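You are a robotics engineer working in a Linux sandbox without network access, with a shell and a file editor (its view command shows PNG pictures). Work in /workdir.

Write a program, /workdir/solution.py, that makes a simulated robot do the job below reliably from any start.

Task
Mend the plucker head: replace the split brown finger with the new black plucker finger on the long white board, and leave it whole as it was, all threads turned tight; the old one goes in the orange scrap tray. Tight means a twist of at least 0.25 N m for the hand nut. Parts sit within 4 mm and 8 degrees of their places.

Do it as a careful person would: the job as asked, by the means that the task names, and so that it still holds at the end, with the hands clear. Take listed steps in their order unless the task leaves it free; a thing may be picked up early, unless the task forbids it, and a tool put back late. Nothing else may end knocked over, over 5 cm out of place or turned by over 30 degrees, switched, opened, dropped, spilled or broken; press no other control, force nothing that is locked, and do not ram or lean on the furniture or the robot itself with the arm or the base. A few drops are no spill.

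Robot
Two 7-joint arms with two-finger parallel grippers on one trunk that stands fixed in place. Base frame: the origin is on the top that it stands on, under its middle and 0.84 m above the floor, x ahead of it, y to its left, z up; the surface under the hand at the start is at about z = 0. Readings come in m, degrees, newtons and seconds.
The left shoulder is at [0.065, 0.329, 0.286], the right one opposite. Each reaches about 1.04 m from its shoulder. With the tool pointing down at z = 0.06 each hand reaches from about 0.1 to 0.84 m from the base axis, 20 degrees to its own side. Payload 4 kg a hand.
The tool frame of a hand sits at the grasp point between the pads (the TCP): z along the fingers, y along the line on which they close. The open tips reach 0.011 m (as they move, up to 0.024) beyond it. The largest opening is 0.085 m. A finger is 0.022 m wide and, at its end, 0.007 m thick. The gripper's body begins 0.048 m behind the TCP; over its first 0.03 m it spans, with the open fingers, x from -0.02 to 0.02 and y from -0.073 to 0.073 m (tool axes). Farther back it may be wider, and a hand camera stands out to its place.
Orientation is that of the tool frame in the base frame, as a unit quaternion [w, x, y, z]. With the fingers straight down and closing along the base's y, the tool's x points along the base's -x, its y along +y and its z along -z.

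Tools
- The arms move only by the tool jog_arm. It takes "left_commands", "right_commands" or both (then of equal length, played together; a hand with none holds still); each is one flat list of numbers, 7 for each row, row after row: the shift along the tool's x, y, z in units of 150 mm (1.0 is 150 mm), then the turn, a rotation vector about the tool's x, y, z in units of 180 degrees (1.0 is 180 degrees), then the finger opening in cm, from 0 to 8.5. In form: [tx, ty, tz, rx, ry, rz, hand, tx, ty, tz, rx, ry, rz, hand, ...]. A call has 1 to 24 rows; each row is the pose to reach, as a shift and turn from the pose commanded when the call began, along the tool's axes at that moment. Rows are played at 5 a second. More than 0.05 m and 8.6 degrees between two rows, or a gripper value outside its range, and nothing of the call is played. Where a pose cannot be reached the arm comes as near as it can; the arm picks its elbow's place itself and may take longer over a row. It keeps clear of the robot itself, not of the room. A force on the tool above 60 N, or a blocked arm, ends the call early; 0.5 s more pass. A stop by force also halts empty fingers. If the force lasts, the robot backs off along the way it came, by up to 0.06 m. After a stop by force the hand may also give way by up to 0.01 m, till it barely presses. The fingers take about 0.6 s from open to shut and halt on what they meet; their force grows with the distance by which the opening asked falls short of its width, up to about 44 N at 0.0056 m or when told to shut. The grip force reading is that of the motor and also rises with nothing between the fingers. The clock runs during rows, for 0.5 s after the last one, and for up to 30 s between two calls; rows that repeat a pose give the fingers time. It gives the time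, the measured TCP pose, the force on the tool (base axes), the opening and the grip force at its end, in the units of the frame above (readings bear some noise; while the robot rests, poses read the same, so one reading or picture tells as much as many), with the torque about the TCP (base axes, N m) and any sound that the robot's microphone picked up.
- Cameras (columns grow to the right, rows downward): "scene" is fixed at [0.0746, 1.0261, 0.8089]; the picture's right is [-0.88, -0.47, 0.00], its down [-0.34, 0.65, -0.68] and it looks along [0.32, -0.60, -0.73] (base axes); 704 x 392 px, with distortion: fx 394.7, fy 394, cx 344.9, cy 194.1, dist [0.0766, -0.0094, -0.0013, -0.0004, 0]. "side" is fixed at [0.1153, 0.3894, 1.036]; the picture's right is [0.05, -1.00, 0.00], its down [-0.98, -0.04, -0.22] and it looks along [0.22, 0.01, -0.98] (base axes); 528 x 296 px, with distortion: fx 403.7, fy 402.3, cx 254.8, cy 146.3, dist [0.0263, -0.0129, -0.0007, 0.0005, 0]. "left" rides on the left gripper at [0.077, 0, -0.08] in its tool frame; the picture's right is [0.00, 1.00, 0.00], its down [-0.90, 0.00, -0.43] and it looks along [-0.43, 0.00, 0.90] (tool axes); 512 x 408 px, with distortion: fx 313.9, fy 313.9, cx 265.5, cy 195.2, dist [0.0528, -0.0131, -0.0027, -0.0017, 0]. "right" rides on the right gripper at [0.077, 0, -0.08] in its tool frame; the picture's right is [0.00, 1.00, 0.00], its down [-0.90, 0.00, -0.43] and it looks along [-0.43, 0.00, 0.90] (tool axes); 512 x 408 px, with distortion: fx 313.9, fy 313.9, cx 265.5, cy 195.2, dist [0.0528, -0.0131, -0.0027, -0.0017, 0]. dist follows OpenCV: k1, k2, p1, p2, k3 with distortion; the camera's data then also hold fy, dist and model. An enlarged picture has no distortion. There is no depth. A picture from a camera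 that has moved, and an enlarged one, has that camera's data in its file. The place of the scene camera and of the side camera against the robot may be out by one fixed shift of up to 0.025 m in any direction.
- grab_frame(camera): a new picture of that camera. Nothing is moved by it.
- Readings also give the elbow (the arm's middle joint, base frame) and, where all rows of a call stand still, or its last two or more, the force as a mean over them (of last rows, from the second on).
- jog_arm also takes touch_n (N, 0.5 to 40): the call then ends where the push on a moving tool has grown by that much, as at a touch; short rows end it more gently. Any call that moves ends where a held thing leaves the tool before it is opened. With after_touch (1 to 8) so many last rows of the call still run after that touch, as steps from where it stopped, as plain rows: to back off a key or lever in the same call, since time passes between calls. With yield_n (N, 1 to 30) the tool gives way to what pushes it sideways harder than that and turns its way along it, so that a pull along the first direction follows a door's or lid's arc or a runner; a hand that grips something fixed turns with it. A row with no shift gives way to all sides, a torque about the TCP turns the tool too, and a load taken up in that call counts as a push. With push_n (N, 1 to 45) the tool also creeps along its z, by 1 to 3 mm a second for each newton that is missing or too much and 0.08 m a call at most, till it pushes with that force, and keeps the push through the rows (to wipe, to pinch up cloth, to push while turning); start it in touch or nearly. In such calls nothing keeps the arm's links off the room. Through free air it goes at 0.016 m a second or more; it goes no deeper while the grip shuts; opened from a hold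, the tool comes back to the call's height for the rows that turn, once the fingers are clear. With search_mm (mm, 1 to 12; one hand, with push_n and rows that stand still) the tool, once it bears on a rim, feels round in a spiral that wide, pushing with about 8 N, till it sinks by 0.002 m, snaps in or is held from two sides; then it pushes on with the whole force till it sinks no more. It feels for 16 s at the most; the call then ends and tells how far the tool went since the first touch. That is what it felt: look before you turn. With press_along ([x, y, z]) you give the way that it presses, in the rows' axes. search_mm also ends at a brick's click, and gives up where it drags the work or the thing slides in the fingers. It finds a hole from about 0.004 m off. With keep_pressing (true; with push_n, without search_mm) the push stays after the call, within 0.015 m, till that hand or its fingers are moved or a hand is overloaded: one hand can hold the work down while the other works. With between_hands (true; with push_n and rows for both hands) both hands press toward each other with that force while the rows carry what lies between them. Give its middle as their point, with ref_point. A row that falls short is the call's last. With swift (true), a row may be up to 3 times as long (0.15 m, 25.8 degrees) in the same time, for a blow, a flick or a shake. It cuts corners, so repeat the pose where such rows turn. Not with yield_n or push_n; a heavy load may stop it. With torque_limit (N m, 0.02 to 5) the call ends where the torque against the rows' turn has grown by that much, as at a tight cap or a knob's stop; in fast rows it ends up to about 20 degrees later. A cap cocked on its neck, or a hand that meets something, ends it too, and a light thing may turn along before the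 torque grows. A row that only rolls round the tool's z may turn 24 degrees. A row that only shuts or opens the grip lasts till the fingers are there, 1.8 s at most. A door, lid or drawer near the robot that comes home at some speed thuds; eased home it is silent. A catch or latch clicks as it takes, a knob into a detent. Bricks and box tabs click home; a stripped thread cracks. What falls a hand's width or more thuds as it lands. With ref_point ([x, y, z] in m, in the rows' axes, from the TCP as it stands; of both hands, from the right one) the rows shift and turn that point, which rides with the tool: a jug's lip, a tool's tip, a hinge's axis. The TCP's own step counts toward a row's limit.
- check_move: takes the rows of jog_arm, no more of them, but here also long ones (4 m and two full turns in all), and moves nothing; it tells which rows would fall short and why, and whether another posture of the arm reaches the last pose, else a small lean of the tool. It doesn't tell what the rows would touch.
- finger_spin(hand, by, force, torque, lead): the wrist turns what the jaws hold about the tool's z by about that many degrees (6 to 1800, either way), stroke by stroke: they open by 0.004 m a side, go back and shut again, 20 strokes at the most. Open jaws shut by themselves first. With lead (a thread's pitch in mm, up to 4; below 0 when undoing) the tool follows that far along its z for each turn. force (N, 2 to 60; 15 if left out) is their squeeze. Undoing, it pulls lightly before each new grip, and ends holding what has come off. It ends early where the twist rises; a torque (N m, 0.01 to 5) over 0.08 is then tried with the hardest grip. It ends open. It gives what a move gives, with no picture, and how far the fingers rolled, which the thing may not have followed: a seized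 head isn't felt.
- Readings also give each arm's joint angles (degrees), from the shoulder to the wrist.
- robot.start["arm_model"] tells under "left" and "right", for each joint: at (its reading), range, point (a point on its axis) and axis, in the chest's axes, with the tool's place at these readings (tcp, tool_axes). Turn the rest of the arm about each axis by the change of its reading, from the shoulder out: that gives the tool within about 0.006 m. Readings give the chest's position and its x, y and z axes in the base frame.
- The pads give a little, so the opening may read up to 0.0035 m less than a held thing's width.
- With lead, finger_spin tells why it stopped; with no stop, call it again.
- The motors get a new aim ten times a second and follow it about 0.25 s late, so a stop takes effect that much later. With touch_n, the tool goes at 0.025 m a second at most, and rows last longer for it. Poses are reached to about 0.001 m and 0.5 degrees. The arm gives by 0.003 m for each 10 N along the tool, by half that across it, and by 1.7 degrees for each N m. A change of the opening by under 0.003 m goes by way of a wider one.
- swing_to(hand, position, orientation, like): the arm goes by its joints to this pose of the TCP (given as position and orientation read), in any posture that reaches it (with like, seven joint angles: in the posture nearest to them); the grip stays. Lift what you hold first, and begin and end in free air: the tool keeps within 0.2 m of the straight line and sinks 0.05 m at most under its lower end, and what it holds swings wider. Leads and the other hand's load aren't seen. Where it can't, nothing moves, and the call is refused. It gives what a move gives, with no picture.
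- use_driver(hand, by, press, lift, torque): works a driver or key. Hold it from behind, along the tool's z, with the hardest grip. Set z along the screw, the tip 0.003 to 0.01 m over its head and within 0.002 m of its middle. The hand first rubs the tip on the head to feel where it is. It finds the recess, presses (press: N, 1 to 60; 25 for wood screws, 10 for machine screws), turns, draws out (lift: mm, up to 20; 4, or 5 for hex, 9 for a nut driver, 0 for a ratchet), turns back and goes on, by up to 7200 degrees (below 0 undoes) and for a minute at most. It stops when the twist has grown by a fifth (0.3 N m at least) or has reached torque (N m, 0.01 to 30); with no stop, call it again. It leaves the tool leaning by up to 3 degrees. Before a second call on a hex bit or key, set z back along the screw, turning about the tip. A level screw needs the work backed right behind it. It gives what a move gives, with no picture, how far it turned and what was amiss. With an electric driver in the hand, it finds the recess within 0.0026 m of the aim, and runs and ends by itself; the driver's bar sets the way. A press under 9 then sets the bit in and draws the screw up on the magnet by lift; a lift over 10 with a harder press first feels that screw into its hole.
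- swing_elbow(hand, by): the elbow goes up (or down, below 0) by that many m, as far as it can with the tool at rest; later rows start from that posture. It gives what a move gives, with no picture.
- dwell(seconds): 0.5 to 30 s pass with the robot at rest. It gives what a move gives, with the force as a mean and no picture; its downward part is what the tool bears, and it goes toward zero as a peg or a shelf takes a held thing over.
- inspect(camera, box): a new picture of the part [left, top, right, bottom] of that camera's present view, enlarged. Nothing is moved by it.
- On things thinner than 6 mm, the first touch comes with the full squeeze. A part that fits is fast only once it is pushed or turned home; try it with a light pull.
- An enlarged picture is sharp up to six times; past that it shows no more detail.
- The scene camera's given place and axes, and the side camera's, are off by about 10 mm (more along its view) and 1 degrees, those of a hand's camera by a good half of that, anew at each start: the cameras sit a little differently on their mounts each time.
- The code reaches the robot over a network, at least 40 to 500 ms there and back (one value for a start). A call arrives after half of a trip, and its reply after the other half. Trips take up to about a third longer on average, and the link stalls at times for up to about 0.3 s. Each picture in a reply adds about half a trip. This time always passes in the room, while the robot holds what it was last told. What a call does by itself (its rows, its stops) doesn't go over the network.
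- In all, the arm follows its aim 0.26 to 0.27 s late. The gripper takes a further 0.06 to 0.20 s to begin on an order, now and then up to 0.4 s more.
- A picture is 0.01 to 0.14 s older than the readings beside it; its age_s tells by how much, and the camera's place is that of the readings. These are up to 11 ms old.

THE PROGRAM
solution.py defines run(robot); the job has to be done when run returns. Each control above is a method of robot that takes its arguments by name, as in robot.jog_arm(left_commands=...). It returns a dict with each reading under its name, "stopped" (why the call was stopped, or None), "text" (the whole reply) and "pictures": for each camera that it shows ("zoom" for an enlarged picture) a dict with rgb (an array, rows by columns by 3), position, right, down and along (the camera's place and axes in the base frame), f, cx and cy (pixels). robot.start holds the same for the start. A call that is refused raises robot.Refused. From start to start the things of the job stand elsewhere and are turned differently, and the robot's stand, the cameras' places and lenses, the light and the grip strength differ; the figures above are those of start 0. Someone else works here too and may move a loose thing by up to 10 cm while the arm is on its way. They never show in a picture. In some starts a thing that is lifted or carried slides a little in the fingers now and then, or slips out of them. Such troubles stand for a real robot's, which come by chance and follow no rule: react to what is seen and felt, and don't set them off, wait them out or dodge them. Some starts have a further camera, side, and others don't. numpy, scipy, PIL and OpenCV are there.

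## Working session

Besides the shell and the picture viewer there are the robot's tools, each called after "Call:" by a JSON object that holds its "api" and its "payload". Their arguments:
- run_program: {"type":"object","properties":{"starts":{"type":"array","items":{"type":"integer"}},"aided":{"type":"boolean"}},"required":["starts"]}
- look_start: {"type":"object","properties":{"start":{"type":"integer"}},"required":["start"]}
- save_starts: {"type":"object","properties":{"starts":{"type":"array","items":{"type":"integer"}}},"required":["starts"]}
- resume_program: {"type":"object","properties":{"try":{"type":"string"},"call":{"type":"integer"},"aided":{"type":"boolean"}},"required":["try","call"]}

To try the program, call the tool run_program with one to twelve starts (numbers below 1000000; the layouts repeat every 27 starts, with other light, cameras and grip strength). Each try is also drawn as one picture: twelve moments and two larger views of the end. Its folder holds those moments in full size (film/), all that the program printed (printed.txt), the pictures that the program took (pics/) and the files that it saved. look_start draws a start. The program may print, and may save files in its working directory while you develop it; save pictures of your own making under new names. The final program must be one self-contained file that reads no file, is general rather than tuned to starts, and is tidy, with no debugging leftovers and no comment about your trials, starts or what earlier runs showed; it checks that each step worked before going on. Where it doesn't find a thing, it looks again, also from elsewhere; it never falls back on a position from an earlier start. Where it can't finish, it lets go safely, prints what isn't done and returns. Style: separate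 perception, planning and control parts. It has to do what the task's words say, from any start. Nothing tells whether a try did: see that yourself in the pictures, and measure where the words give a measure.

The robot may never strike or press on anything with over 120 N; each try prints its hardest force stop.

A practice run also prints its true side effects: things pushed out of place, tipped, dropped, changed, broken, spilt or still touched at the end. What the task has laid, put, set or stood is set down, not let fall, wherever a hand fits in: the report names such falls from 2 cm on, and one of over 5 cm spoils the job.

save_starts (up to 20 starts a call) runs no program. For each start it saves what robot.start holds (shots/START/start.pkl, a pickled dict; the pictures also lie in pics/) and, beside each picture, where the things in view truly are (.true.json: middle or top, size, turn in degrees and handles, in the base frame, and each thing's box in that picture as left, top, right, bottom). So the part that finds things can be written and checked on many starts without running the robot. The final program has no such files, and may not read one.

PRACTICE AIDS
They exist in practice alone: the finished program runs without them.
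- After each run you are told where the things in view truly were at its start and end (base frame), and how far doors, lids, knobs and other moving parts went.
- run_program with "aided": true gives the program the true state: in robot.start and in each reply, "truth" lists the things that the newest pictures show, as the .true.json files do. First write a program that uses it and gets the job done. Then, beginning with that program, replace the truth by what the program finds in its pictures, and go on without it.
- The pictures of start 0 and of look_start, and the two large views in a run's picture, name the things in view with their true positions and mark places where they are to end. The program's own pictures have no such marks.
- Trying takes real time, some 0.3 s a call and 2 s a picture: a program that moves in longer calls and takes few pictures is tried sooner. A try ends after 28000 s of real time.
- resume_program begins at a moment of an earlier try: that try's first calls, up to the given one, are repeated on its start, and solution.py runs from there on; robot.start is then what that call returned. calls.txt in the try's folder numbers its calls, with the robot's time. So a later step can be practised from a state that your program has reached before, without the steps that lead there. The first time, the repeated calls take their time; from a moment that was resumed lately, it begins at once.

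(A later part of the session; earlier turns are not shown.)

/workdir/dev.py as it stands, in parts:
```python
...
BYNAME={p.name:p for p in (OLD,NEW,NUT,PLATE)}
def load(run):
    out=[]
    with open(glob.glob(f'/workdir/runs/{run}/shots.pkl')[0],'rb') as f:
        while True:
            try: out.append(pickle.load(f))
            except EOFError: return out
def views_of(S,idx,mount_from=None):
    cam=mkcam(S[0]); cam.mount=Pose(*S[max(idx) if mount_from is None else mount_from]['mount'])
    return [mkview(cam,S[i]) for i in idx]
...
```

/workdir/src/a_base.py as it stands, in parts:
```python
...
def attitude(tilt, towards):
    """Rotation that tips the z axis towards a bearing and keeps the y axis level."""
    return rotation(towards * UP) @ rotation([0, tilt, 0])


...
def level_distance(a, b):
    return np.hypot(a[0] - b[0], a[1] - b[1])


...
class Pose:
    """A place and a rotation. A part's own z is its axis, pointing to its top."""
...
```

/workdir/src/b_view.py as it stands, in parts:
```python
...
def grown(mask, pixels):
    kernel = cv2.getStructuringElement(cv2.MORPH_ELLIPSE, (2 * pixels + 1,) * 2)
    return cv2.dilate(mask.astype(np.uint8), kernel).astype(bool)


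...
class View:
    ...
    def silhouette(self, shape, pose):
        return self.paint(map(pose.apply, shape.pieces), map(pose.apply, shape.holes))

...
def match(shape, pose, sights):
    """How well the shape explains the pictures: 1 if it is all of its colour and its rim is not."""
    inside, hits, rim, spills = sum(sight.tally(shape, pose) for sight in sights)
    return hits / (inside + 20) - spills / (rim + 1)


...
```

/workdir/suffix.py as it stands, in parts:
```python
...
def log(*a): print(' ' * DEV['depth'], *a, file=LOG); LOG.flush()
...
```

```bash
cd /workdir && cat fake.py; cat tmp/f3.py tmp/f5.py tmp/batch.sh; cat dev.py; cat tmp/crop.py tmp/r1.py sub.py
```

```text
"""Kinematic stand-in for the robot, for logic tests. exec after dev.py."""
import copy
TRAY_SIZE=np.array([0.164,0.124])
COL={'blue':(60,90,150),'red':(170,55,50),'black':(28,28,30),'brown':(95,70,45),'steel':(150,150,152),'finger':(28,28,30)}
def inside(shape,pose,pts,slack=0.0):
    q=pose.inverse().apply(pts); out=np.zeros(len(q),bool)
    for c in shape.copies:
        r=np.hypot(q[:,0]-c[0],q[:,1]-c[1])
        for z0,r0,z1,r1 in shape.sections:
            out|=(q[:,2]>z0+slack)&(q[:,2]<z1-slack)&(r<np.interp(q[:,2],[z0,z1],[r0,r1])-slack)
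    r=np.hypot(q[:,0],q[:,1]); rs=np.min([np.hypot(q[:,0]-s[0],q[:,1]-s[1]) for s in SOCKETS],0)
    if shape is PLATE: out&=(rs>0.0115)&(r>0.009)
    if shape is NUT: out&=r>0.009
    if shape is HUB: out&=~((rs<0.0105)&(q[:,2]>0.0148))
    return out
def dense(shape):
    P=[]
    for c in shape.copies:
        for z0,r0,z1,r1 in shape.sections:
            for f in np.linspace(0,1,4): P.append(circle(r0+(r1-r0)*f,z0+(z1-z0)*f,c,12 if r0<0.05 else 32))
    return np.vstack(P)
import mujoco
def geoms(shape):
    g=[]
    def cyl(z0,z1,r,c=(0,0)): g.append(f'<geom type="cylinder" size="{r} {(z1-z0)/2}" pos="{c[0]} {c[1]} {(z0+z1)/2}"/>')
    def box(z0,z1,r0,r1,a,w): 
        p=heading(a)*(r0+r1)/2; g.append(f'<geom type="box" size="{(r1-r0)/2} {w/2} {(z1-z0)/2}" pos="{p[0]} {p[1]} {(z0+z1)/2}" euler="0 0 {a}"/>')
    def ring(z0,z1,r0,r1,n):
        for k in range(n): box(z0,z1,r0,r1*np.cos(np.pi/n),360*k/n,2*r1*np.sin(np.pi/n))
    if shape is PLATE:
        ring(-.02,-.016,.0785,.092,32); ring(-.02,-.016,.012,.0585,16); ring(-.02,.02,.008,.017,10)
        for k in range(8): box(-.02,-.016,.052,.082,22.5+45*k,.029)
    elif shape is HUB:
        cyl(0,.015,.095); cyl(.015,.029,.058); ring(.015,.029,.078,.095,32); cyl(.029,.093,.006)
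        for k in range(1,16): box(.015,.029,.055,.08,22.5*k,.033)
    else:
        for c in shape.copies:
            for z0,r0,z1,r1 in shape.sections:
                if r0==r1: cyl(z0,z1,r0,c)
                else:
                    zs=np.linspace(z0,z1,5)
                    for a,b in zip(zs[:-1],zs[1:]): cyl(a,b,np.interp((a+b)/2,[z0,z1],[r0,r1]),c)
    return ''.join(g)
def xmlpose(p):
    x,y,z,w=Rotation.from_matrix(p.R).as_quat(); return f'pos="{p.p[0]} {p.p[1]} {p.p[2]}" quat="{w} {x} {y} {z}"'
def fall(part,pose,statics,tray,vel=np.zeros(6)):
    b=''.join(f'<body {xmlpose(q)}>{geoms(p)}</body>' for p,q in statics if p is not part)
    b+=f'<body {xmlpose(tray)}><geom type="box" size=".082 .062 .002" pos="0 0 .002"/>'+''.join(f'<geom type="box" size=".002 .062 .017" pos="{k*.08} 0 .017"/><geom type="box" size=".082 .002 .017" pos="0 {k*.06} .017"/>' for k in (-1,1))+'</body>'
    m=mujoco.MjModel.from_xml_string(f"""<mujoco><option timestep="0.001" cone="elliptic"/><default><geom friction="0.6 0.005 0.0003" condim="6" solref="0.005 1" density="1100"/></default><worldbody>
    <geom type="plane" size="3 3 .1"/><geom type="box" size=".15 .44 .007" pos=".33 .47 .007"/><geom type="box" size=".01 .19 .15" pos=".52 .41 .15"/><geom type="cylinder" size=".06 .15" pos=".065 .329 .15"/>
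    <geom type="cylinder" size=".012 .006" pos=".37 .17 .02"/>{b}<body {xmlpose(pose)}><freejoint/>{geoms(part)}</body></worldbody></mujoco>""")
    d=mujoco.MjData(m); d.qvel[:]=vel; mujoco.mj_step(m,d,2500); w,x,y,z=d.qpos[3:]
    return Pose(d.qpos[:3].copy(),Rotation.from_quat([x,y,z,w]).as_matrix())
class Fake:
    class Refused(Exception): pass
    def __init__(s,start=0,spare=None,hook=None,verbose=False):
        d=pickle.load(open(f'/workdir/shots/{start}/start.pkl','rb')); s.start=d; s.hook=hook; s.verbose=verbose
        s.rng=np.random.default_rng(start)
        d['pictures']['left']['dist']=np.zeros(5)
        s.model=ArmModel(d,'left'); s.joints=np.array(d['left_joint angles']); s.tool=s.model.forward(s.joints)[0]
        w,x,y,z=d['left_orientation']; t0=Pose(np.array(d['left_position']),Rotation.from_quat([x,y,z,w]).as_matrix())
        s.cam=Camera(d['pictures']['left'],t0); s.cam.mount=s.cam.mount.nudged(np.r_[s.rng.normal(0,.003,3),s.rng.normal(0,.3,3)])
        s.w=0.085; s.t=0; s.right={k:v for k,v in d.items() if k.startswith('right')}
        s.vel=np.zeros(3); s.world=Bench(hub=Pose(np.array([.37,.33,.014]),attitude(0,157.5)),tray=Pose(np.array([.34,.77,.014]),attitude(0,90)))
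        s.world.parts={p:s.world.seat(p) for p in (OLD,PLATE,NUT)}; s.world.parts[NEW]=spare or Pose(np.array([.299,.186,.049]))
        s.held=None; s.grip=None; s.turns=6.0; s.warn=[]; s.pics=0; s.calls=0; s.ring=fingers_in(range(1,8),False)
        s.D={p:dense(p) for p in (OLD,NEW,NUT,PLATE,HUB,s.ring)}; s.last=None
    def note(s,m):
        if m not in s.warn: s.warn.append(m); print('   !!',round(s.t),m,s.tool.p)
    def ground(s,pts):
        h=np.where((pts[:,0]>.18)&(pts[:,0]<.48)&(pts[:,1]>.03)&(pts[:,1]<.91),.014,0.)
        q=np.abs(s.world.tray.inverse().apply(pts)[:,:2])-TRAY_SIZE/2; m=q.max(1)
        return np.where(m<-0.004,.018,np.where(m<0,.048,h))
    def statics(s): return [(p,q) for p,q in s.world.parts.items() if p is not s.held]+[(HUB,s.world.hub),(s.ring,s.world.hub)]
    def contact(s,tool):
        hp=tool.apply(hand_points(s.w))
        if (hp[:,2]<s.ground(hp)).any(): return 'hand-ground'
        for p,q in s.statics():
            if inside(p,q,hp,0.0003).any(): return 'hand-'+p.name
        if s.held:
            pose=tool@s.grip; pts=pose.apply(s.D[s.held])
            if s.held is NUT and s.turns>0 and abs(pose.p[2]-s.world.parts[NUT].p[2])>0.0005: return 'thread'
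            if s.held is NUT and s.turns<=0 and level_distance(pose.p,s.world.hub.p)<0.003 and 0.09<pose.p[2]<0.1123: return 'thread start'
            if (pts[:,2]<s.ground(pts)-0.0003).any(): return 'part-ground'
            for p,q in s.statics():
                if inside(p,q,pts,0.0004).any() or inside(s.held,pose,q.apply(s.D[p]),0.0004).any(): return 'part-'+p.name
        return None
    def reading(s,stopped=None):
        x,y,z,w=Rotation.from_matrix(s.tool.R).as_quat(); s.calls+=1
        return {**s.right,'t':s.t,'stopped':stopped,'left_position':s.tool.p.round(4).tolist(),'left_orientation':[w,x,y,z],'left_gripper_width':s.w,'left_joint angles':s.joints.tolist(),'left_ft_force':[0,0,0]}
    def ik(s,goal):
        j=s.joints
        for _ in range(3):
            tool,points,axes=s.model.forward(j); sl=np.hstack([np.cross(axes,tool.p-points),axes])
            e=np.r_[goal.p-tool.p,cv2.Rodrigues(goal.R@tool.R.T)[0].ravel()]
            j=j+np.degrees(sl@np.linalg.solve(sl.T@sl+1e-4*np.eye(6),e))
            j=np.clip(j,*s.model.range.T)
        return j
    def set_jaws(s,w):
        if s.held and w>s.held.width+0.001:
            p=s.held; pose=s.world.parts[p]; s.held=None
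            if p is NUT and s.turns>0: pass
            elif p in (NEW,OLD,PLATE) and s.world.fitted(p): s.world.parts[p]=s.world.seat(p)
            else:
                s.world.parts[p]=new=fall(p,pose,s.statics(),s.world.tray)
                if np.linalg.norm(new.p-pose.p)>0.004: print('   settles from',pose.p,round(pose.tilt),'to',new.p,round(new.tilt))
        if not s.held and w<s.w:
            for p,q in s.world.parts.items():
                g=s.tool.inverse()@q; c=min((g.apply(z*UP) for z in p.pinches),key=lambda c:np.hypot(c[0],c[2]-0.015))
                if w<p.width<=s.w+1e-4 and abs(c[0])<0.012 and abs(c[1])<s.w/2-p.width/2+0.002 and -0.01<c[2]<0.028:
                    if abs(c[1])>0.003: s.note(f'grasp off by {c[1]:.4f}')
                    g.p[1]=0; s.held,s.grip=p,g; break
        s.w=s.held.width if s.held else w
    def drop(s,pose=None,vel=np.zeros(3)):
        p=s.held; s.held=None; s.w=0.0
        s.world.parts[p]=pose=pose or fall(p,s.world.parts[p],s.statics(),s.world.tray,np.r_[vel+s.rng.normal(0,.03,3),s.rng.normal(0,2 if p is not PLATE else .3,3)])
        print('   -- dropped',p.name,pose.p,round(pose.tilt))
    def jog_arm(s,left_commands=None,right_commands=None,**o):
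        if right_commands is not None:
            r=np.array(right_commands).reshape(-1,7)[-1]; s.right['right_position']=(np.array(s.right['right_position'])+np.diag([-1,1,-1])@r[:3]*.15).tolist(); return s.reading()
        rows=np.array(left_commands).reshape(-1,7); assert 1<=len(rows)<=24
        prev=np.zeros(7)
        for r in rows:
            if np.linalg.norm(r[:3]-prev[:3])*.15>0.05 or np.linalg.norm(rotation_vector(rotation(r[3:6]*180)@rotation(prev[3:6]*180).T))>8.6 or not 0<=r[6]<=8.5: raise s.Refused(f'row too long {r} {prev}')
            prev=r
        base=s.tool; prev=np.zeros(7); s.t+=0.7; s.set_jaws(rows[0,6]/100); before=s.contact(s.tool)
        for r in rows:
            s.t+=0.2; n=max(1,int(np.ceil(np.linalg.norm(r[:3]-prev[:3])*.15/(0.0006 if 'touch_n' in o else 0.012))))
            for f in np.linspace(0,1,n+1)[1:]:
                x=prev+(r-prev)*f; goal=base@Pose(x[:3]*.15,rotation(x[3:6]*180))
                j=s.ik(goal); tool=s.model.forward(j)[0]; c=s.contact(tool)
                if c and c!=before and not ('push_n' in o):
                    if 'touch_n' in o:
                        if s.verbose: print('   touch',c,s.tool.p)
                        return s.reading('the force on the tool changed by as much as was asked')
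                    s.note('hit '+c)
                if s.held is NUT and 'push_n' in o and level_distance(s.world.parts[NUT].p,s.world.hub.p)<0.003 and s.world.parts[NUT].tilt<8:
                    s.turns+=max(0,rotation_vector(s.tool.R.T@tool.R)[2])/360
                s.vel=(tool.p-s.tool.p)*n/0.2*(0.2 if 'touch_n' in o else 1); s.joints,s.tool=j,tool
                if s.model.forward(j)[1][3,0]>0.37: s.note('elbow')
                wr=s.model.wrist(tool)
                if wr[0]>(0.385 if wr[1]<0.5 else 0.356): s.note('shelf')
                if s.held and not (s.held is NUT and s.turns>0): s.world.parts[s.held]=s.tool@s.grip
                if s.hook and s.hook(s): return s.reading('the held thing left the tool')
            prev=r
        return s.reading()
    def swing_to(s,hand,position,orientation,like):
        s.joints=np.array(like); s.tool=s.model.forward(s.joints)[0]; s.t+=4
        if s.held: s.world.parts[s.held]=s.tool@s.grip
        return s.reading()
    def swing_elbow(s,hand,by): return s.reading()
    def finger_spin(s,hand,by,lead,force,torque=None):
        if not s.held: s.set_jaws(0)
        if s.held is not NUT: s.w=0.02; return s.reading('the grip shut on nothing')
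        s.t+=60; new=np.clip(s.turns+np.sign(by)*2.1,0,6); dz=-(new-s.turns)*.0015; s.turns=new
        for k in range(10):
            s.joints=s.ik(Pose(s.tool.p+UP*dz/10,rotation(UP*np.sign(by)*-0.1*(170-abs(s.joints[6])*0-np.sign(by)*s.joints[6]))@s.tool.R)); s.tool=s.model.forward(s.joints)[0]
        s.world.parts[NUT]=Pose(s.world.seat(NUT).p+UP*(6-new)*.0015,(s.tool@s.grip).R); s.grip=s.tool.inverse()@s.world.parts[NUT]
        if new==0: return s.reading('it has come off its thread and is still held')
        s.held=None; s.w=0.062
        return s.reading('the twist at the wrist rose to the torque asked for' if new==6 else None)
    def grab_frame(s,camera):
        s.pics+=1; s.t+=0.3
        v=View.__new__(View); v.camera=s.cam; v.eye=s.tool@s.cam.mount
        im=np.full((816,1024,3),82,np.uint8)
        def fill(pts,col,tgt=im):
            if (((pts-v.eye.p)@v.eye.R)[:,2]>0.012).all(): cv2.fillConvexPoly(tgt,np.round((v.outline(pts)*2+0.5)*8).astype(np.int32),col,cv2.LINE_8,3)
        for y in np.arange(.03,.90,.04): fill(np.array([(a,b,.014) for a in (.18,.48) for b in (y,y+.04)]),(200,200,200))
        fill(s.world.tray.apply([(a*.082,b*.062,z) for a in(-1,1) for b in(-1,1) for z in (0,.034)]),(205,110,40))
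        fill(circle(.012,.02,(.37,.17)),(120,120,120))
        fill(circle(.09,0,(.62,.3),48),COL['blue']); fill(circle(.02,0,(.62,.3)),COL['red'])
        items=[]
        for p,q in list(s.world.parts.items())+[(HUB,s.world.hub),(s.ring,s.world.hub)]:
            for c in p.copies:
                for z0,r0,z1,r1 in p.sections:
                    zs=np.linspace(z0,z1,max(2,int((z1-z0)/.004)+1)) if r0<.05 else [z0,z1]
                    for a,b in zip(zs[:-1],zs[1:]):
                        pts=q.apply(np.vstack([circle(np.interp(z,[z0,z1],[r0,r1]),z,c,48 if r0>.05 else 20) for z in (a,b)]))
                        items.append((pts[:,2].mean(),pts,COL[p.colour],[q.apply(h) for h in p.holes] if r0>.05 else []))
            if p is NUT:
                for e in (-1,1):
                    z=.0075 if e>0 else -.0145
                    if e*q.axis@(v.eye.p-q.apply(z*UP))>0: items.append((q.p[2]+.0152,q.apply(circle(.004 if e>0 else .009,z)),(170,140,70),[]))
        for pc in jaw_pieces(s.w)[:2]: items.append((1,s.tool.apply(pc),(30,30,30),[]))
        for _,pts,col,holes in sorted(items,key=lambda i:i[0]):
            if holes:
                m=np.zeros(im.shape[:2],np.uint8); fill(pts,1,m)
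                for h in holes: fill(h,0,m)
                im[m>0]=col
            else: fill(pts,col)
        im=cv2.resize(im,(512,408),interpolation=cv2.INTER_AREA); s.last=im
        return {'pictures':{'left':{'rgb':im}}}
    def verdict(s):
        w=s.world; return dict(ok=bool((np.abs(w.tray.inverse().apply(w.parts[OLD].p))<[.08,.06,.045]).all() and w.fitted(NEW) and w.fitted(PLATE) and w.fitted(NUT) and s.turns==6),t=round(s.t),calls=s.calls,pics=s.pics,warn=s.warn)
exec(open('dev.py').read()); exec(open('fake.py').read())
MOST_STEPS=12
L={0:(.299,.186),1:(.477,.182),3:(.414,.153),5:(.429,.091),7:(.229,.341),9:(.286,.132),14:(.451,.205),17:(.455,.112),19:(.417,.468),20:(.247,.202),22:(.218,.397),25:(.219,.318),26:(.273,.454),11:(.537,.167),18:(.538,.183)}
for k in map(int,sys.argv[1:]):
    sp=NEW.resting(np.r_[L[k],0],attitude(98,0)) if k in (11,18) else Pose(np.r_[L[k],.049])
    print('-----',k); t=time.time(); r=Fake(k,sp); run(r); print(r.verdict(),round(time.time()-t))
# random drops in the fake: f5.py seed ...
exec(open('dev.py').read()); exec(open('fake.py').read())
import os,io,contextlib
seed=int(sys.argv[1]); os.makedirs(f'runs/fake_{seed}',exist_ok=True); os.chdir(f'runs/fake_{seed}'); exec(open('/workdir/suffix.py').read()); os.chdir('/workdir')
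L={0:(.299,.186),1:(.477,.182),3:(.414,.153),5:(.429,.091),7:(.229,.341),9:(.286,.132),14:(.451,.205),17:(.455,.112),19:(.417,.468),20:(.247,.202),22:(.218,.397),25:(.219,.318),26:(.273,.454),11:(.537,.167),18:(.538,.183)}
rng=np.random.default_rng(seed); k=rng.choice(list(L)); MOST_SETBACKS=9; MOST_STEPS=40
sp=NEW.resting(np.r_[L[k],0],attitude(98,0)) if k in (11,18) else Pose(np.r_[L[k],.049])
st=dict(part=None,left=0,n=0,drops=0)
def hook(s):
    if s.held is not st['part']: st.update(part=s.held,n=0,left=rng.uniform(0.02,0.3) if s.held and rng.random()<0.6 and st['drops']<4 else 9)
    if s.held and not (s.held is NUT and s.turns>0) and not s.world.fitted(s.held,above=s.held.entry):
        p=s.tool.p
        if 'p' in st and st['n']: st['left']-=np.linalg.norm(p-st['p'])
        st['p']=p; st['n']+=1
        if st['left']<0: print('   (at',s.world.parts[s.held].p,')'); s.drop(vel=s.vel); st['drops']+=1; return True
r=Fake(k,sp,hook); t=time.time(); run(r); print('RESULT',seed,k,r.verdict(),round(time.time()-t))
#!/bin/bash
cd /workdir; rm -rf tmp/snap; mkdir -p tmp/snap; cp -r src tmp/snap/
seq $1 $2 | OMP_NUM_THREADS=1 xargs -P 2 -I{} sh -c 'python3 tmp/f5.py {} > tmp/fk/{}.txt 2>&1'
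import pickle,glob,sys,time
for f in sorted(glob.glob('/workdir/src/[a-e]_*.py')): exec(compile(open(f).read(),f,'exec'))
np.set_printoptions(suppress=True,precision=2,linewidth=200)
def mkcam(d):
    return Camera(d['pic'],Pose(d['p'],d['R']))
def mkview(cam,d):
    return View(cam,d['pic']['rgb'],Pose(d['p'],d['R']),d.get('w',0.085))
def draw(v,items,scale=1):
    im=np.clip(v.image*200,0,255).astype(np.uint8); im=cv2.resize(im,None,fx=scale,fy=scale,interpolation=cv2.INTER_CUBIC)
    for pieces,col in items:
        for pc in pieces: cv2.polylines(im,[np.round(((v.outline(pc)+0.5)*scale-0.5)*8).astype(np.int32)],True,col,1,cv2.LINE_AA,3)
    return im
def pcs(shape,pose): return [pose.apply(p) for p in list(shape.pieces)+list(shape.holes)]
def classimg(v):
    im=np.full((*v.camera.size,3),170,np.uint8)
    for k,c in dict(bare=(255,255,255),finger=(0,150,0),black=(0,0,0),blue=(0,0,255),red=(255,0,0),brown=(120,80,0),orange=(255,160,0)).items(): im[v.classes[k]]=c
    im[v.classes['brown']&v.classes['black']]=(200,0,200)
    im[~v.open]=im[~v.open]//2+np.array([0,100,100],np.uint8)
    return im
def sheet(ims,c,name='tmp/a.png'):
    ims=[cv2.resize(i,ims[0].shape[1::-1]) for i in ims]
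    while len(ims)%c: ims.append(ims[0]*0)
    cv2.imwrite(name,np.vstack([np.hstack(ims[i:i+c]) for i in range(0,len(ims),c)])[:,:,::-1])
NAMES={'split brown finger':OLD,'black plucker finger':NEW,'hand nut':NUT,'finger plate':PLATE,'plucker hub':HUB}
def truth_of(tr,part):
    c=[t for t in tr if NAMES.get(t['name']) is part]
    if part is NEW:
        hub=np.array([0.37,0.33]); ring=[hub+0.068*heading(22.5+45*k)[:2] for k in range(8) if k!=3]
        c=[t for t in c if min(np.hypot(*(np.array(t['centre'][:2])-r)) for r in ring)>0.012]
    return c[0] if c else None
BYNAME={p.name:p for p in (OLD,NEW,NUT,PLATE)}
def load(run):
    out=[]
    with open(glob.glob(f'/workdir/runs/{run}/shots.pkl')[0],'rb') as f:
        while True:
            try: out.append(pickle.load(f))
            except EOFError: return out
def views_of(S,idx,mount_from=None):
    cam=mkcam(S[0]); cam.mount=Pose(*S[max(idx) if mount_from is None else mount_from]['mount'])
    return [mkview(cam,S[i]) for i in idx]
def tray_of(t):
    if t is None: return None
    if not isinstance(t,tuple): return Tray(t)
    patch=(np.abs(Pose(*t).inverse().apply(np.dstack([GRID,GRID[...,0]*0]))[...,:2])<[.085,.065]).all(-1); return Tray(depths(patch)[patch])
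def bench_of(d):
    pp=lambda x: x and Pose(*x)
    return Bench(hub=pp(d['hub']),tray=tray_of(d['tray']),parts={BYNAME[k]:pp(v) for k,v in d['parts'].items()})
exec(open('dev.py').read())
# crop.py run:i:part ...
ims=[]; P=dict(o=OLD,n=NEW,u=NUT,p=PLATE)
for a in sys.argv[1:]:
    run,i,k=a.split(':'); i=int(i); part=P[k]; S=load(run); b=bench_of(S[i]); b.parts.pop(part,None); V=views_of(S,[i-1,i]); t=truth_of(S[i]['truth'],part) or {'centre':[.307,.356,.064],'tilt':0,'yaw':0}
    e=Pose(np.array(t['centre']),attitude(t['tilt'],t['yaw']+(-90 if t['tilt'] else 0))); f=find_part(part,V,b,e); f=f[0] if f else e
    for v in V:
        x,y=v.project(f.p).astype(int); x=np.clip(x,65,445); y=np.clip(y,65,340); s=Sight(v,part.colour,b.things(but=[part]))
        ims.append(cv2.resize(np.clip(v.image*260,0,255).astype(np.uint8)[y-65:y+65,x-65:x+65],(260,260),interpolation=cv2.INTER_CUBIC))
        c=classimg(v); c[~s.open&v.open]//=2; c=cv2.resize(c,None,fx=2,fy=2,interpolation=0)
        for pc in pcs(part,f): cv2.polylines(c,[np.round(v.outline(pc)*2+.5).astype(np.int32)],True,(0,255,255),1)
        c=np.ascontiguousarray(c[2*y-130:2*y+130,2*x-130:2*x+130]); cv2.putText(c,f'{match(part,f,[s]):.2f}',(4,18),0,.6,(255,0,0),2); ims.append(c)
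sheet(ims,8)
# replay all find_part calls with an expected pose: r1.py pattern [part word]
exec(open('dev.py').read())
import re
np.set_printoptions(precision=1)
def pose_from(s):
    m=re.match(r'<\[(.*?)\] t([\d.]+)>(-?\d+) s(-?\d+)>',s); p=np.array(m[1].split(),float)/1000
    return Pose(p,attitude(float(m[2]),float(m[3]) if float(m[2])>5 else float(m[4])))
for run in sorted(glob.glob(f'runs/{sys.argv[1]}')):
    run=run[5:]; S=load(run); n=0; errs=[]; seen=set()
    for l in open(f'runs/{run}/log.txt'):
        m=re.search(r'= find_part (.*?) \[v(\d+), v(\d+)\] (<.*?s-?\d+>) -> ',l)
        if not m or (len(sys.argv)>2 and sys.argv[2] not in m[1]): continue
        part=BYNAME[m[1]]; i=int(m[3]); b=bench_of(S[i]); b.parts.pop(part,None); e=pose_from(m[4])
        key=(part,*(e.p*300).round(),round(e.tilt/30))
        if key in seen: continue
        seen.add(key)
        V=views_of(S,[i-1,i]); t0=time.time(); f=find_part(part,V,b,e); dt=time.time()-t0
        t=truth_of(S[i]['truth'] or [],part)
        if not f: print('  ',run,i,part.name,'NONE; expected',e.p*1000,'true',t and (t['centre'],t['tilt']),round(dt,1)); continue
        if t is None: continue
        c=f[0].apply(-0.0035*UP) if part is NUT else f[0].p; err=(c-t['centre'])*1000
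        sc=match(part,f[0],[Sight(v,part.colour,b.things(but=[part])) for v in V])
        if np.abs(err).max()>3 or abs(f[0].tilt-t['tilt'])>6 or sc<0.72 or dt>3: print('  ',run,i,part.name,err,round(f[0].tilt),t['tilt'],round(sc,2),t['centre'],round(dt,1))
        errs.append(err)
    if errs: print(run,len(errs),np.median(errs,0))
def sub(f,a,b,n=1):
    f={'A':'src/a_base.py','B':'src/b_view.py','P':'src/c_plan.py','D':'src/d_arm.py','J':'src/e_job.py'}.get(f,f)
    s=open(f).read(); assert s.count(a)>=1,(f,a); assert n==0 or s.count(a)==1,('many',f,a); open(f,'w').write(s.replace(a,b))
```

```bash
cd /workdir && ls runs | tail -60 | tr '\n' ' '; time python3 tmp/r1.py '017*' finger 2>&1 | grep -v "plate" | head -80
```

```text
016_start0 016_start1 016_start11 016_start19 016_start25 016_start7 017_start27 017_start28 017_start32 017_start34 017_start38 017_start41 017_start44 017_start45 017_start46 017_start49 017_start52 017_start53 018_start49 fake fake_1 fake_10 fake_11 fake_12 fake_13 fake_14 fake_15 fake_16 fake_17 fake_18 fake_19 fake_2 fake_20 fake_21 fake_22 fake_23 fake_24 fake_25 fake_26 fake_27 fake_28 fake_29 fake_3 fake_30 fake_31 fake_32 fake_33 fake_34 fake_35 fake_36 fake_37 fake_38 fake_39 fake_4 fake_40 fake_5 fake_6 fake_7 fake_8 fake_9 017_start27 3 [ 0.5 -0.1  0.2]
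   017_start28 44 split finger [-1.3 -1.1  0.4] 98 98 0.74 [0.33, 0.757, 0.029] 3.2
017_start28 7 [-0.2 -0.   0.6]
017_start32 6 [ 0.1 -0.2  0.1]
   017_start34 32 split finger [-0.4  0.  -1. ] 0 0 0.63 [0.307, 0.356, 0.064] 1.3
017_start34 6 [ 0.  -0.3  0.8]
   017_start38 10 new finger [-0.2 -0.1 -0.8] 98 98 0.73 [0.537, 0.167, 0.01] 4.2
   017_start38 54 new finger [-0.3 -0.3 -0.9] 98 98 0.73 [0.537, 0.167, 0.01] 4.1
   017_start38 65 new finger [-0.7  1.3 -3.8] 98 103 0.73 [0.477, 0.165, 0.023] 2.2
   017_start38 67 new finger [-0.3  1.  -1.3] 98 103 0.71 [0.477, 0.165, 0.023] 2.1
017_start38 13 [ 0.2  0.5 -1.3]
017_start41 8 [-0.1  0.1 -0.3]
   017_start44 62 split finger [-1.3 -2.3  1.3] 98 98 0.68 [0.341, 0.772, 0.029] 3.8
017_start44 11 [0.  0.2 0.5]
   017_start45 10 new finger [-0.1 -0.  -0.4] 98 98 0.71 [0.538, 0.183, 0.011] 5.4
   017_start45 44 split finger [-0.3 -0.2  0.6] 98 98 0.73 [0.331, 0.757, 0.028] 4.2
   017_start45 46 new finger [ 0.3 -0.1 -0.5] 98 98 0.71 [0.538, 0.183, 0.011] 6.0
   017_start45 57 new finger [ 0.8 -0.6 -0.2] 98 98 0.68 [0.245, 0.099, 0.024] 1.9
   017_start45 59 new finger [ 0.6 -0.6  0.2] 98 98 0.68 [0.245, 0.099, 0.024] 1.6
017_start45 10 [ 0.4 -0.2  0.9]
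   017_start46 43 split finger [-0.8 -0.6  1.8] 98 98 0.72 [0.33, 0.763, 0.029] 3.7
017_start46 6 [0.1 0.1 0.6]
   017_start52 32 split finger [ 1.  -0.2 -0.9] 0 0 0.68 [0.307, 0.356, 0.064] 1.1
   017_start52 43 split finger [-1.2 -0.3  1. ] 98 98 0.72 [0.327, 0.763, 0.029] 2.7
   017_start52 54 new finger [-0.2  0.4 -1.6] 0 0 0.71 [0.308, 0.356, 0.064] 2.5
017_start52 8 [ 0.4 -0.2  0.4]
017_start53 9 [ 0.  -0.   0.4]
real	1m32.281s
user	1m31.593s
sys	0m0.857s
```

```bash
cd /workdir && python3 tmp/crop.py 017_start34:32:o 017_start52:32:o 017_start44:62:o 017_start45:57:n 017_start52:54:n 017_start38:67:n 017_start46:43:o 017_start28:44:o
```

```text
(no output)
```

View /workdir/tmp/a.png

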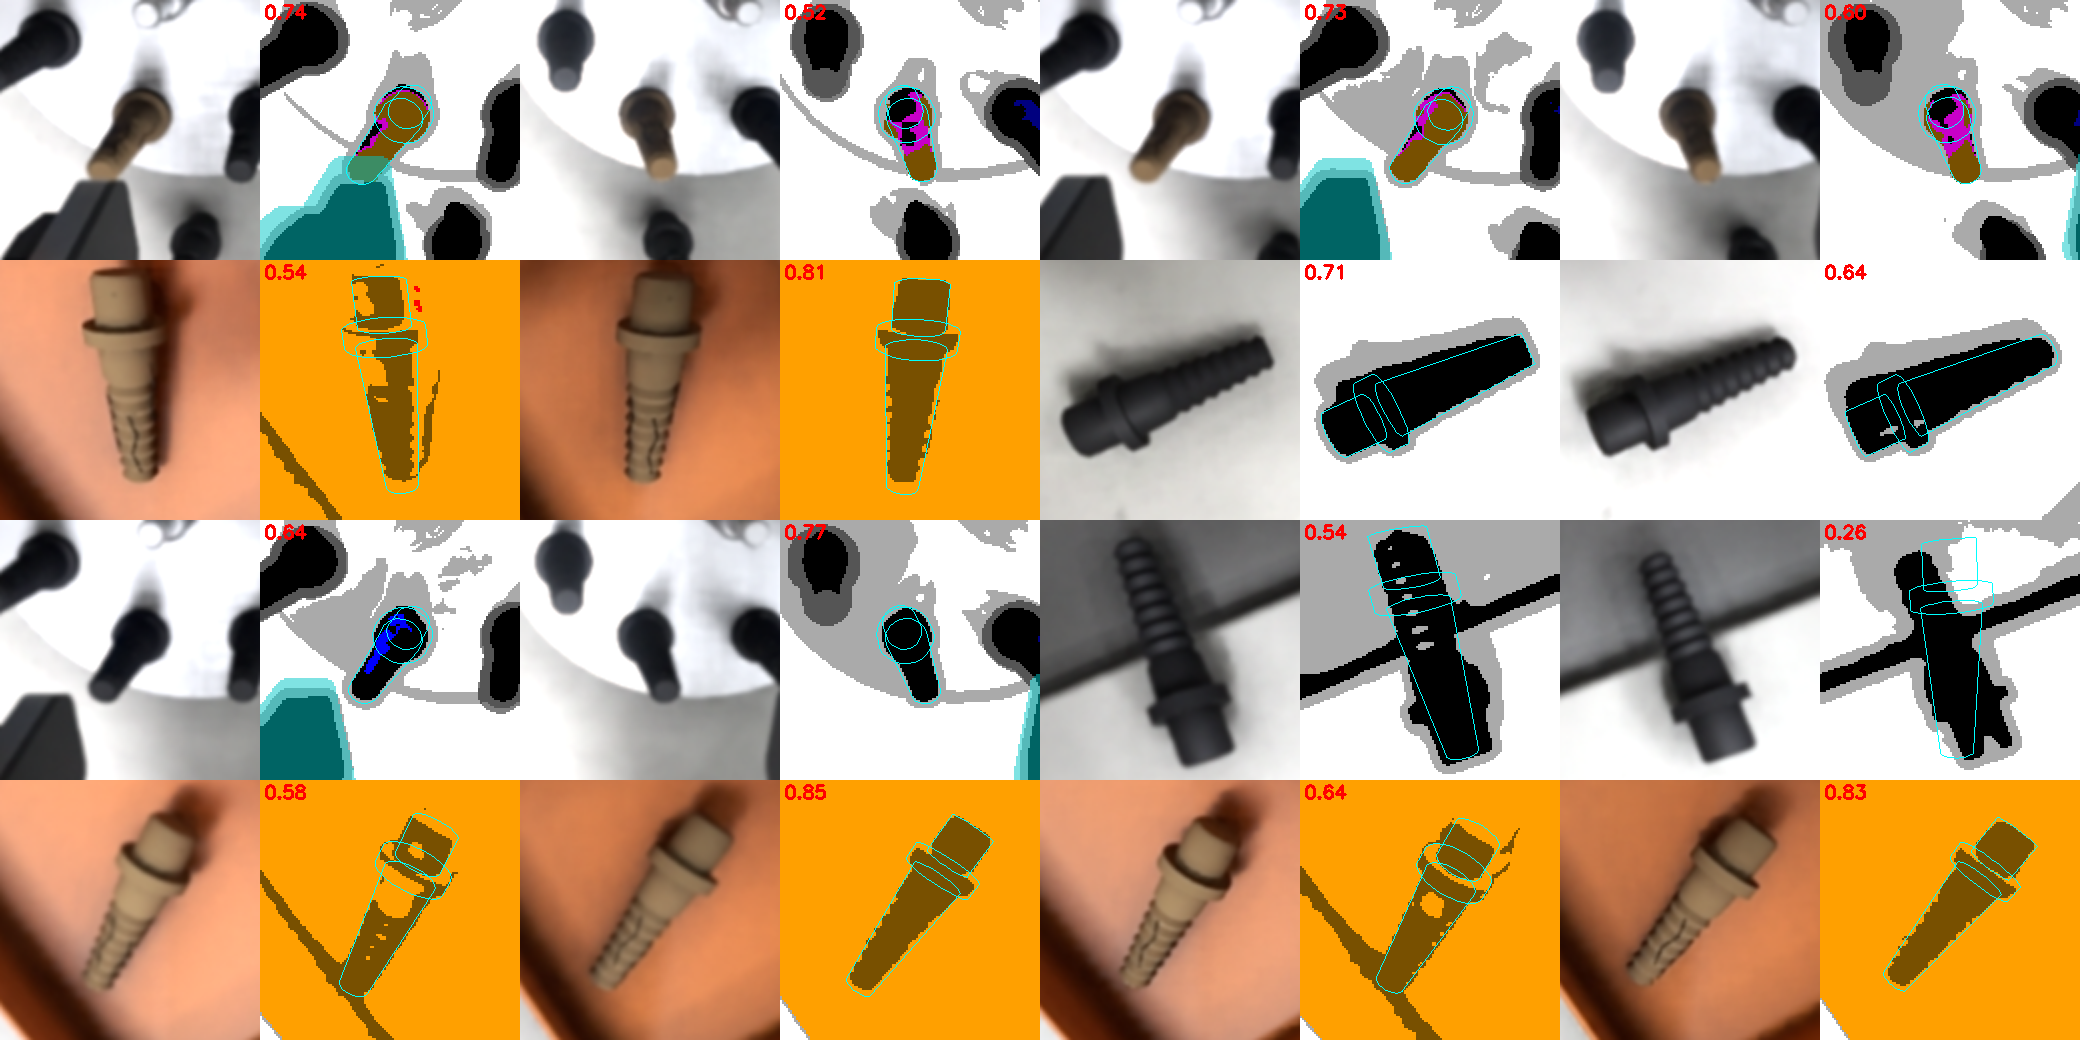

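```bash
cd /workdir && cat > tmp/cs.py <<'E'
exec(open('dev.py').read())
import re
def pose_from(s):
    m=re.match(r'<\[(.*?)\] t([\d.]+)>(-?\d+) s(-?\d+)>',s); p=np.array(m[1].split(),float)/1000
    return Pose(p,attitude(float(m[2]),float(m[3]) if float(m[2])>5 else float(m[4])))
D={}
for run in sorted(glob.glob('runs/01[67]*')):
    run=run[5:]
    try: S=load(run)
    except Exception as e: continue
    seen=set()
    for l in open(f'runs/{run}/log.txt'):
        m=re.search(r'= find_part (.*?) \[v(\d+), v(\d+)\] (<.*?s-?\d+>) -> \[(<.*?s-?\d+>)',l)
        if not m: continue
        part=BYNAME[m[1]]; i=int(m[3]); e=pose_from(m[5])
        key=(part,*(e.p*100).round(),round(e.tilt/30))
        if key in seen: continue
        seen.add(key)
        where='tray' if e.p[1]>0.7 else 'hub' if level_distance(e.p,[.37,.33])<0.1 else 'board'
        for v in views_of(S,[i-1,i]):
            hue,_,val=cv2.split(cv2.cvtColor(v.image,cv2.COLOR_RGB2HSV)); st=(val-v.image.min(2))/(val+0.05)
            F=np.dstack([hue,st,val,v.image]); sil=v.silhouette(part,e)
            ins=(cv2.erode(sil,np.ones((3,3),np.uint8))>0)&v.open; rim=grown(sil,12)&~grown(sil,3)&v.open
            D.setdefault((part.name,where,'in'),[]).append((run,F[ins])); D.setdefault((part.name,where,'rim'),[]).append((run,F[rim]))
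pickle.dump(D,open('tmp/cs.pkl','wb'))
import matplotlib; matplotlib.use('Agg'); import matplotlib.pyplot as plt
f,ax=plt.subplots(2,4,figsize=(20,10))
def sc(a,k,c,i,j):
    X=np.vstack([x for _,x in D[k]]); X=X[np.random.permutation(len(X))[:6000]]; a.scatter(X[:,i],X[:,j],s=1,c=c); a.grid(True)
for r,(i,j) in enumerate([(0,1),(2,1)]):
    sc(ax[r,0],('split finger','tray','rim'),'orange',i,j); sc(ax[r,0],('split finger','tray','in'),'k',i,j)
    sc(ax[r,1],('split finger','hub','in'),'brown',i,j); sc(ax[r,1],('new finger','hub','in'),'b',i,j)
    sc(ax[r,2],('new finger','board','rim'),'g',i,j); sc(ax[r,2],('new finger','board','in'),'k',i,j)
    sc(ax[r,3],('finger plate','board','in'),'b',i,j); sc(ax[r,3],('finger plate','hub','in'),'c',i,j);sc(ax[r,3],('new finger','hub','in'),'k',i,j)
ax[0,0].set_xlim(0,50)
plt.tight_layout(); plt.savefig('tmp/a.png',dpi=90)
E
python3 tmp/cs.py
```

```text
Traceback (most recent call last):
  File "/workdir/tmp/cs.py", line 26, in <module>
    import matplotlib; matplotlib.use('Agg'); import matplotlib.pyplot as plt
    ^^^^^^^^^^^^^^^^^
ModuleNotFoundError: No module named 'matplotlib'
```

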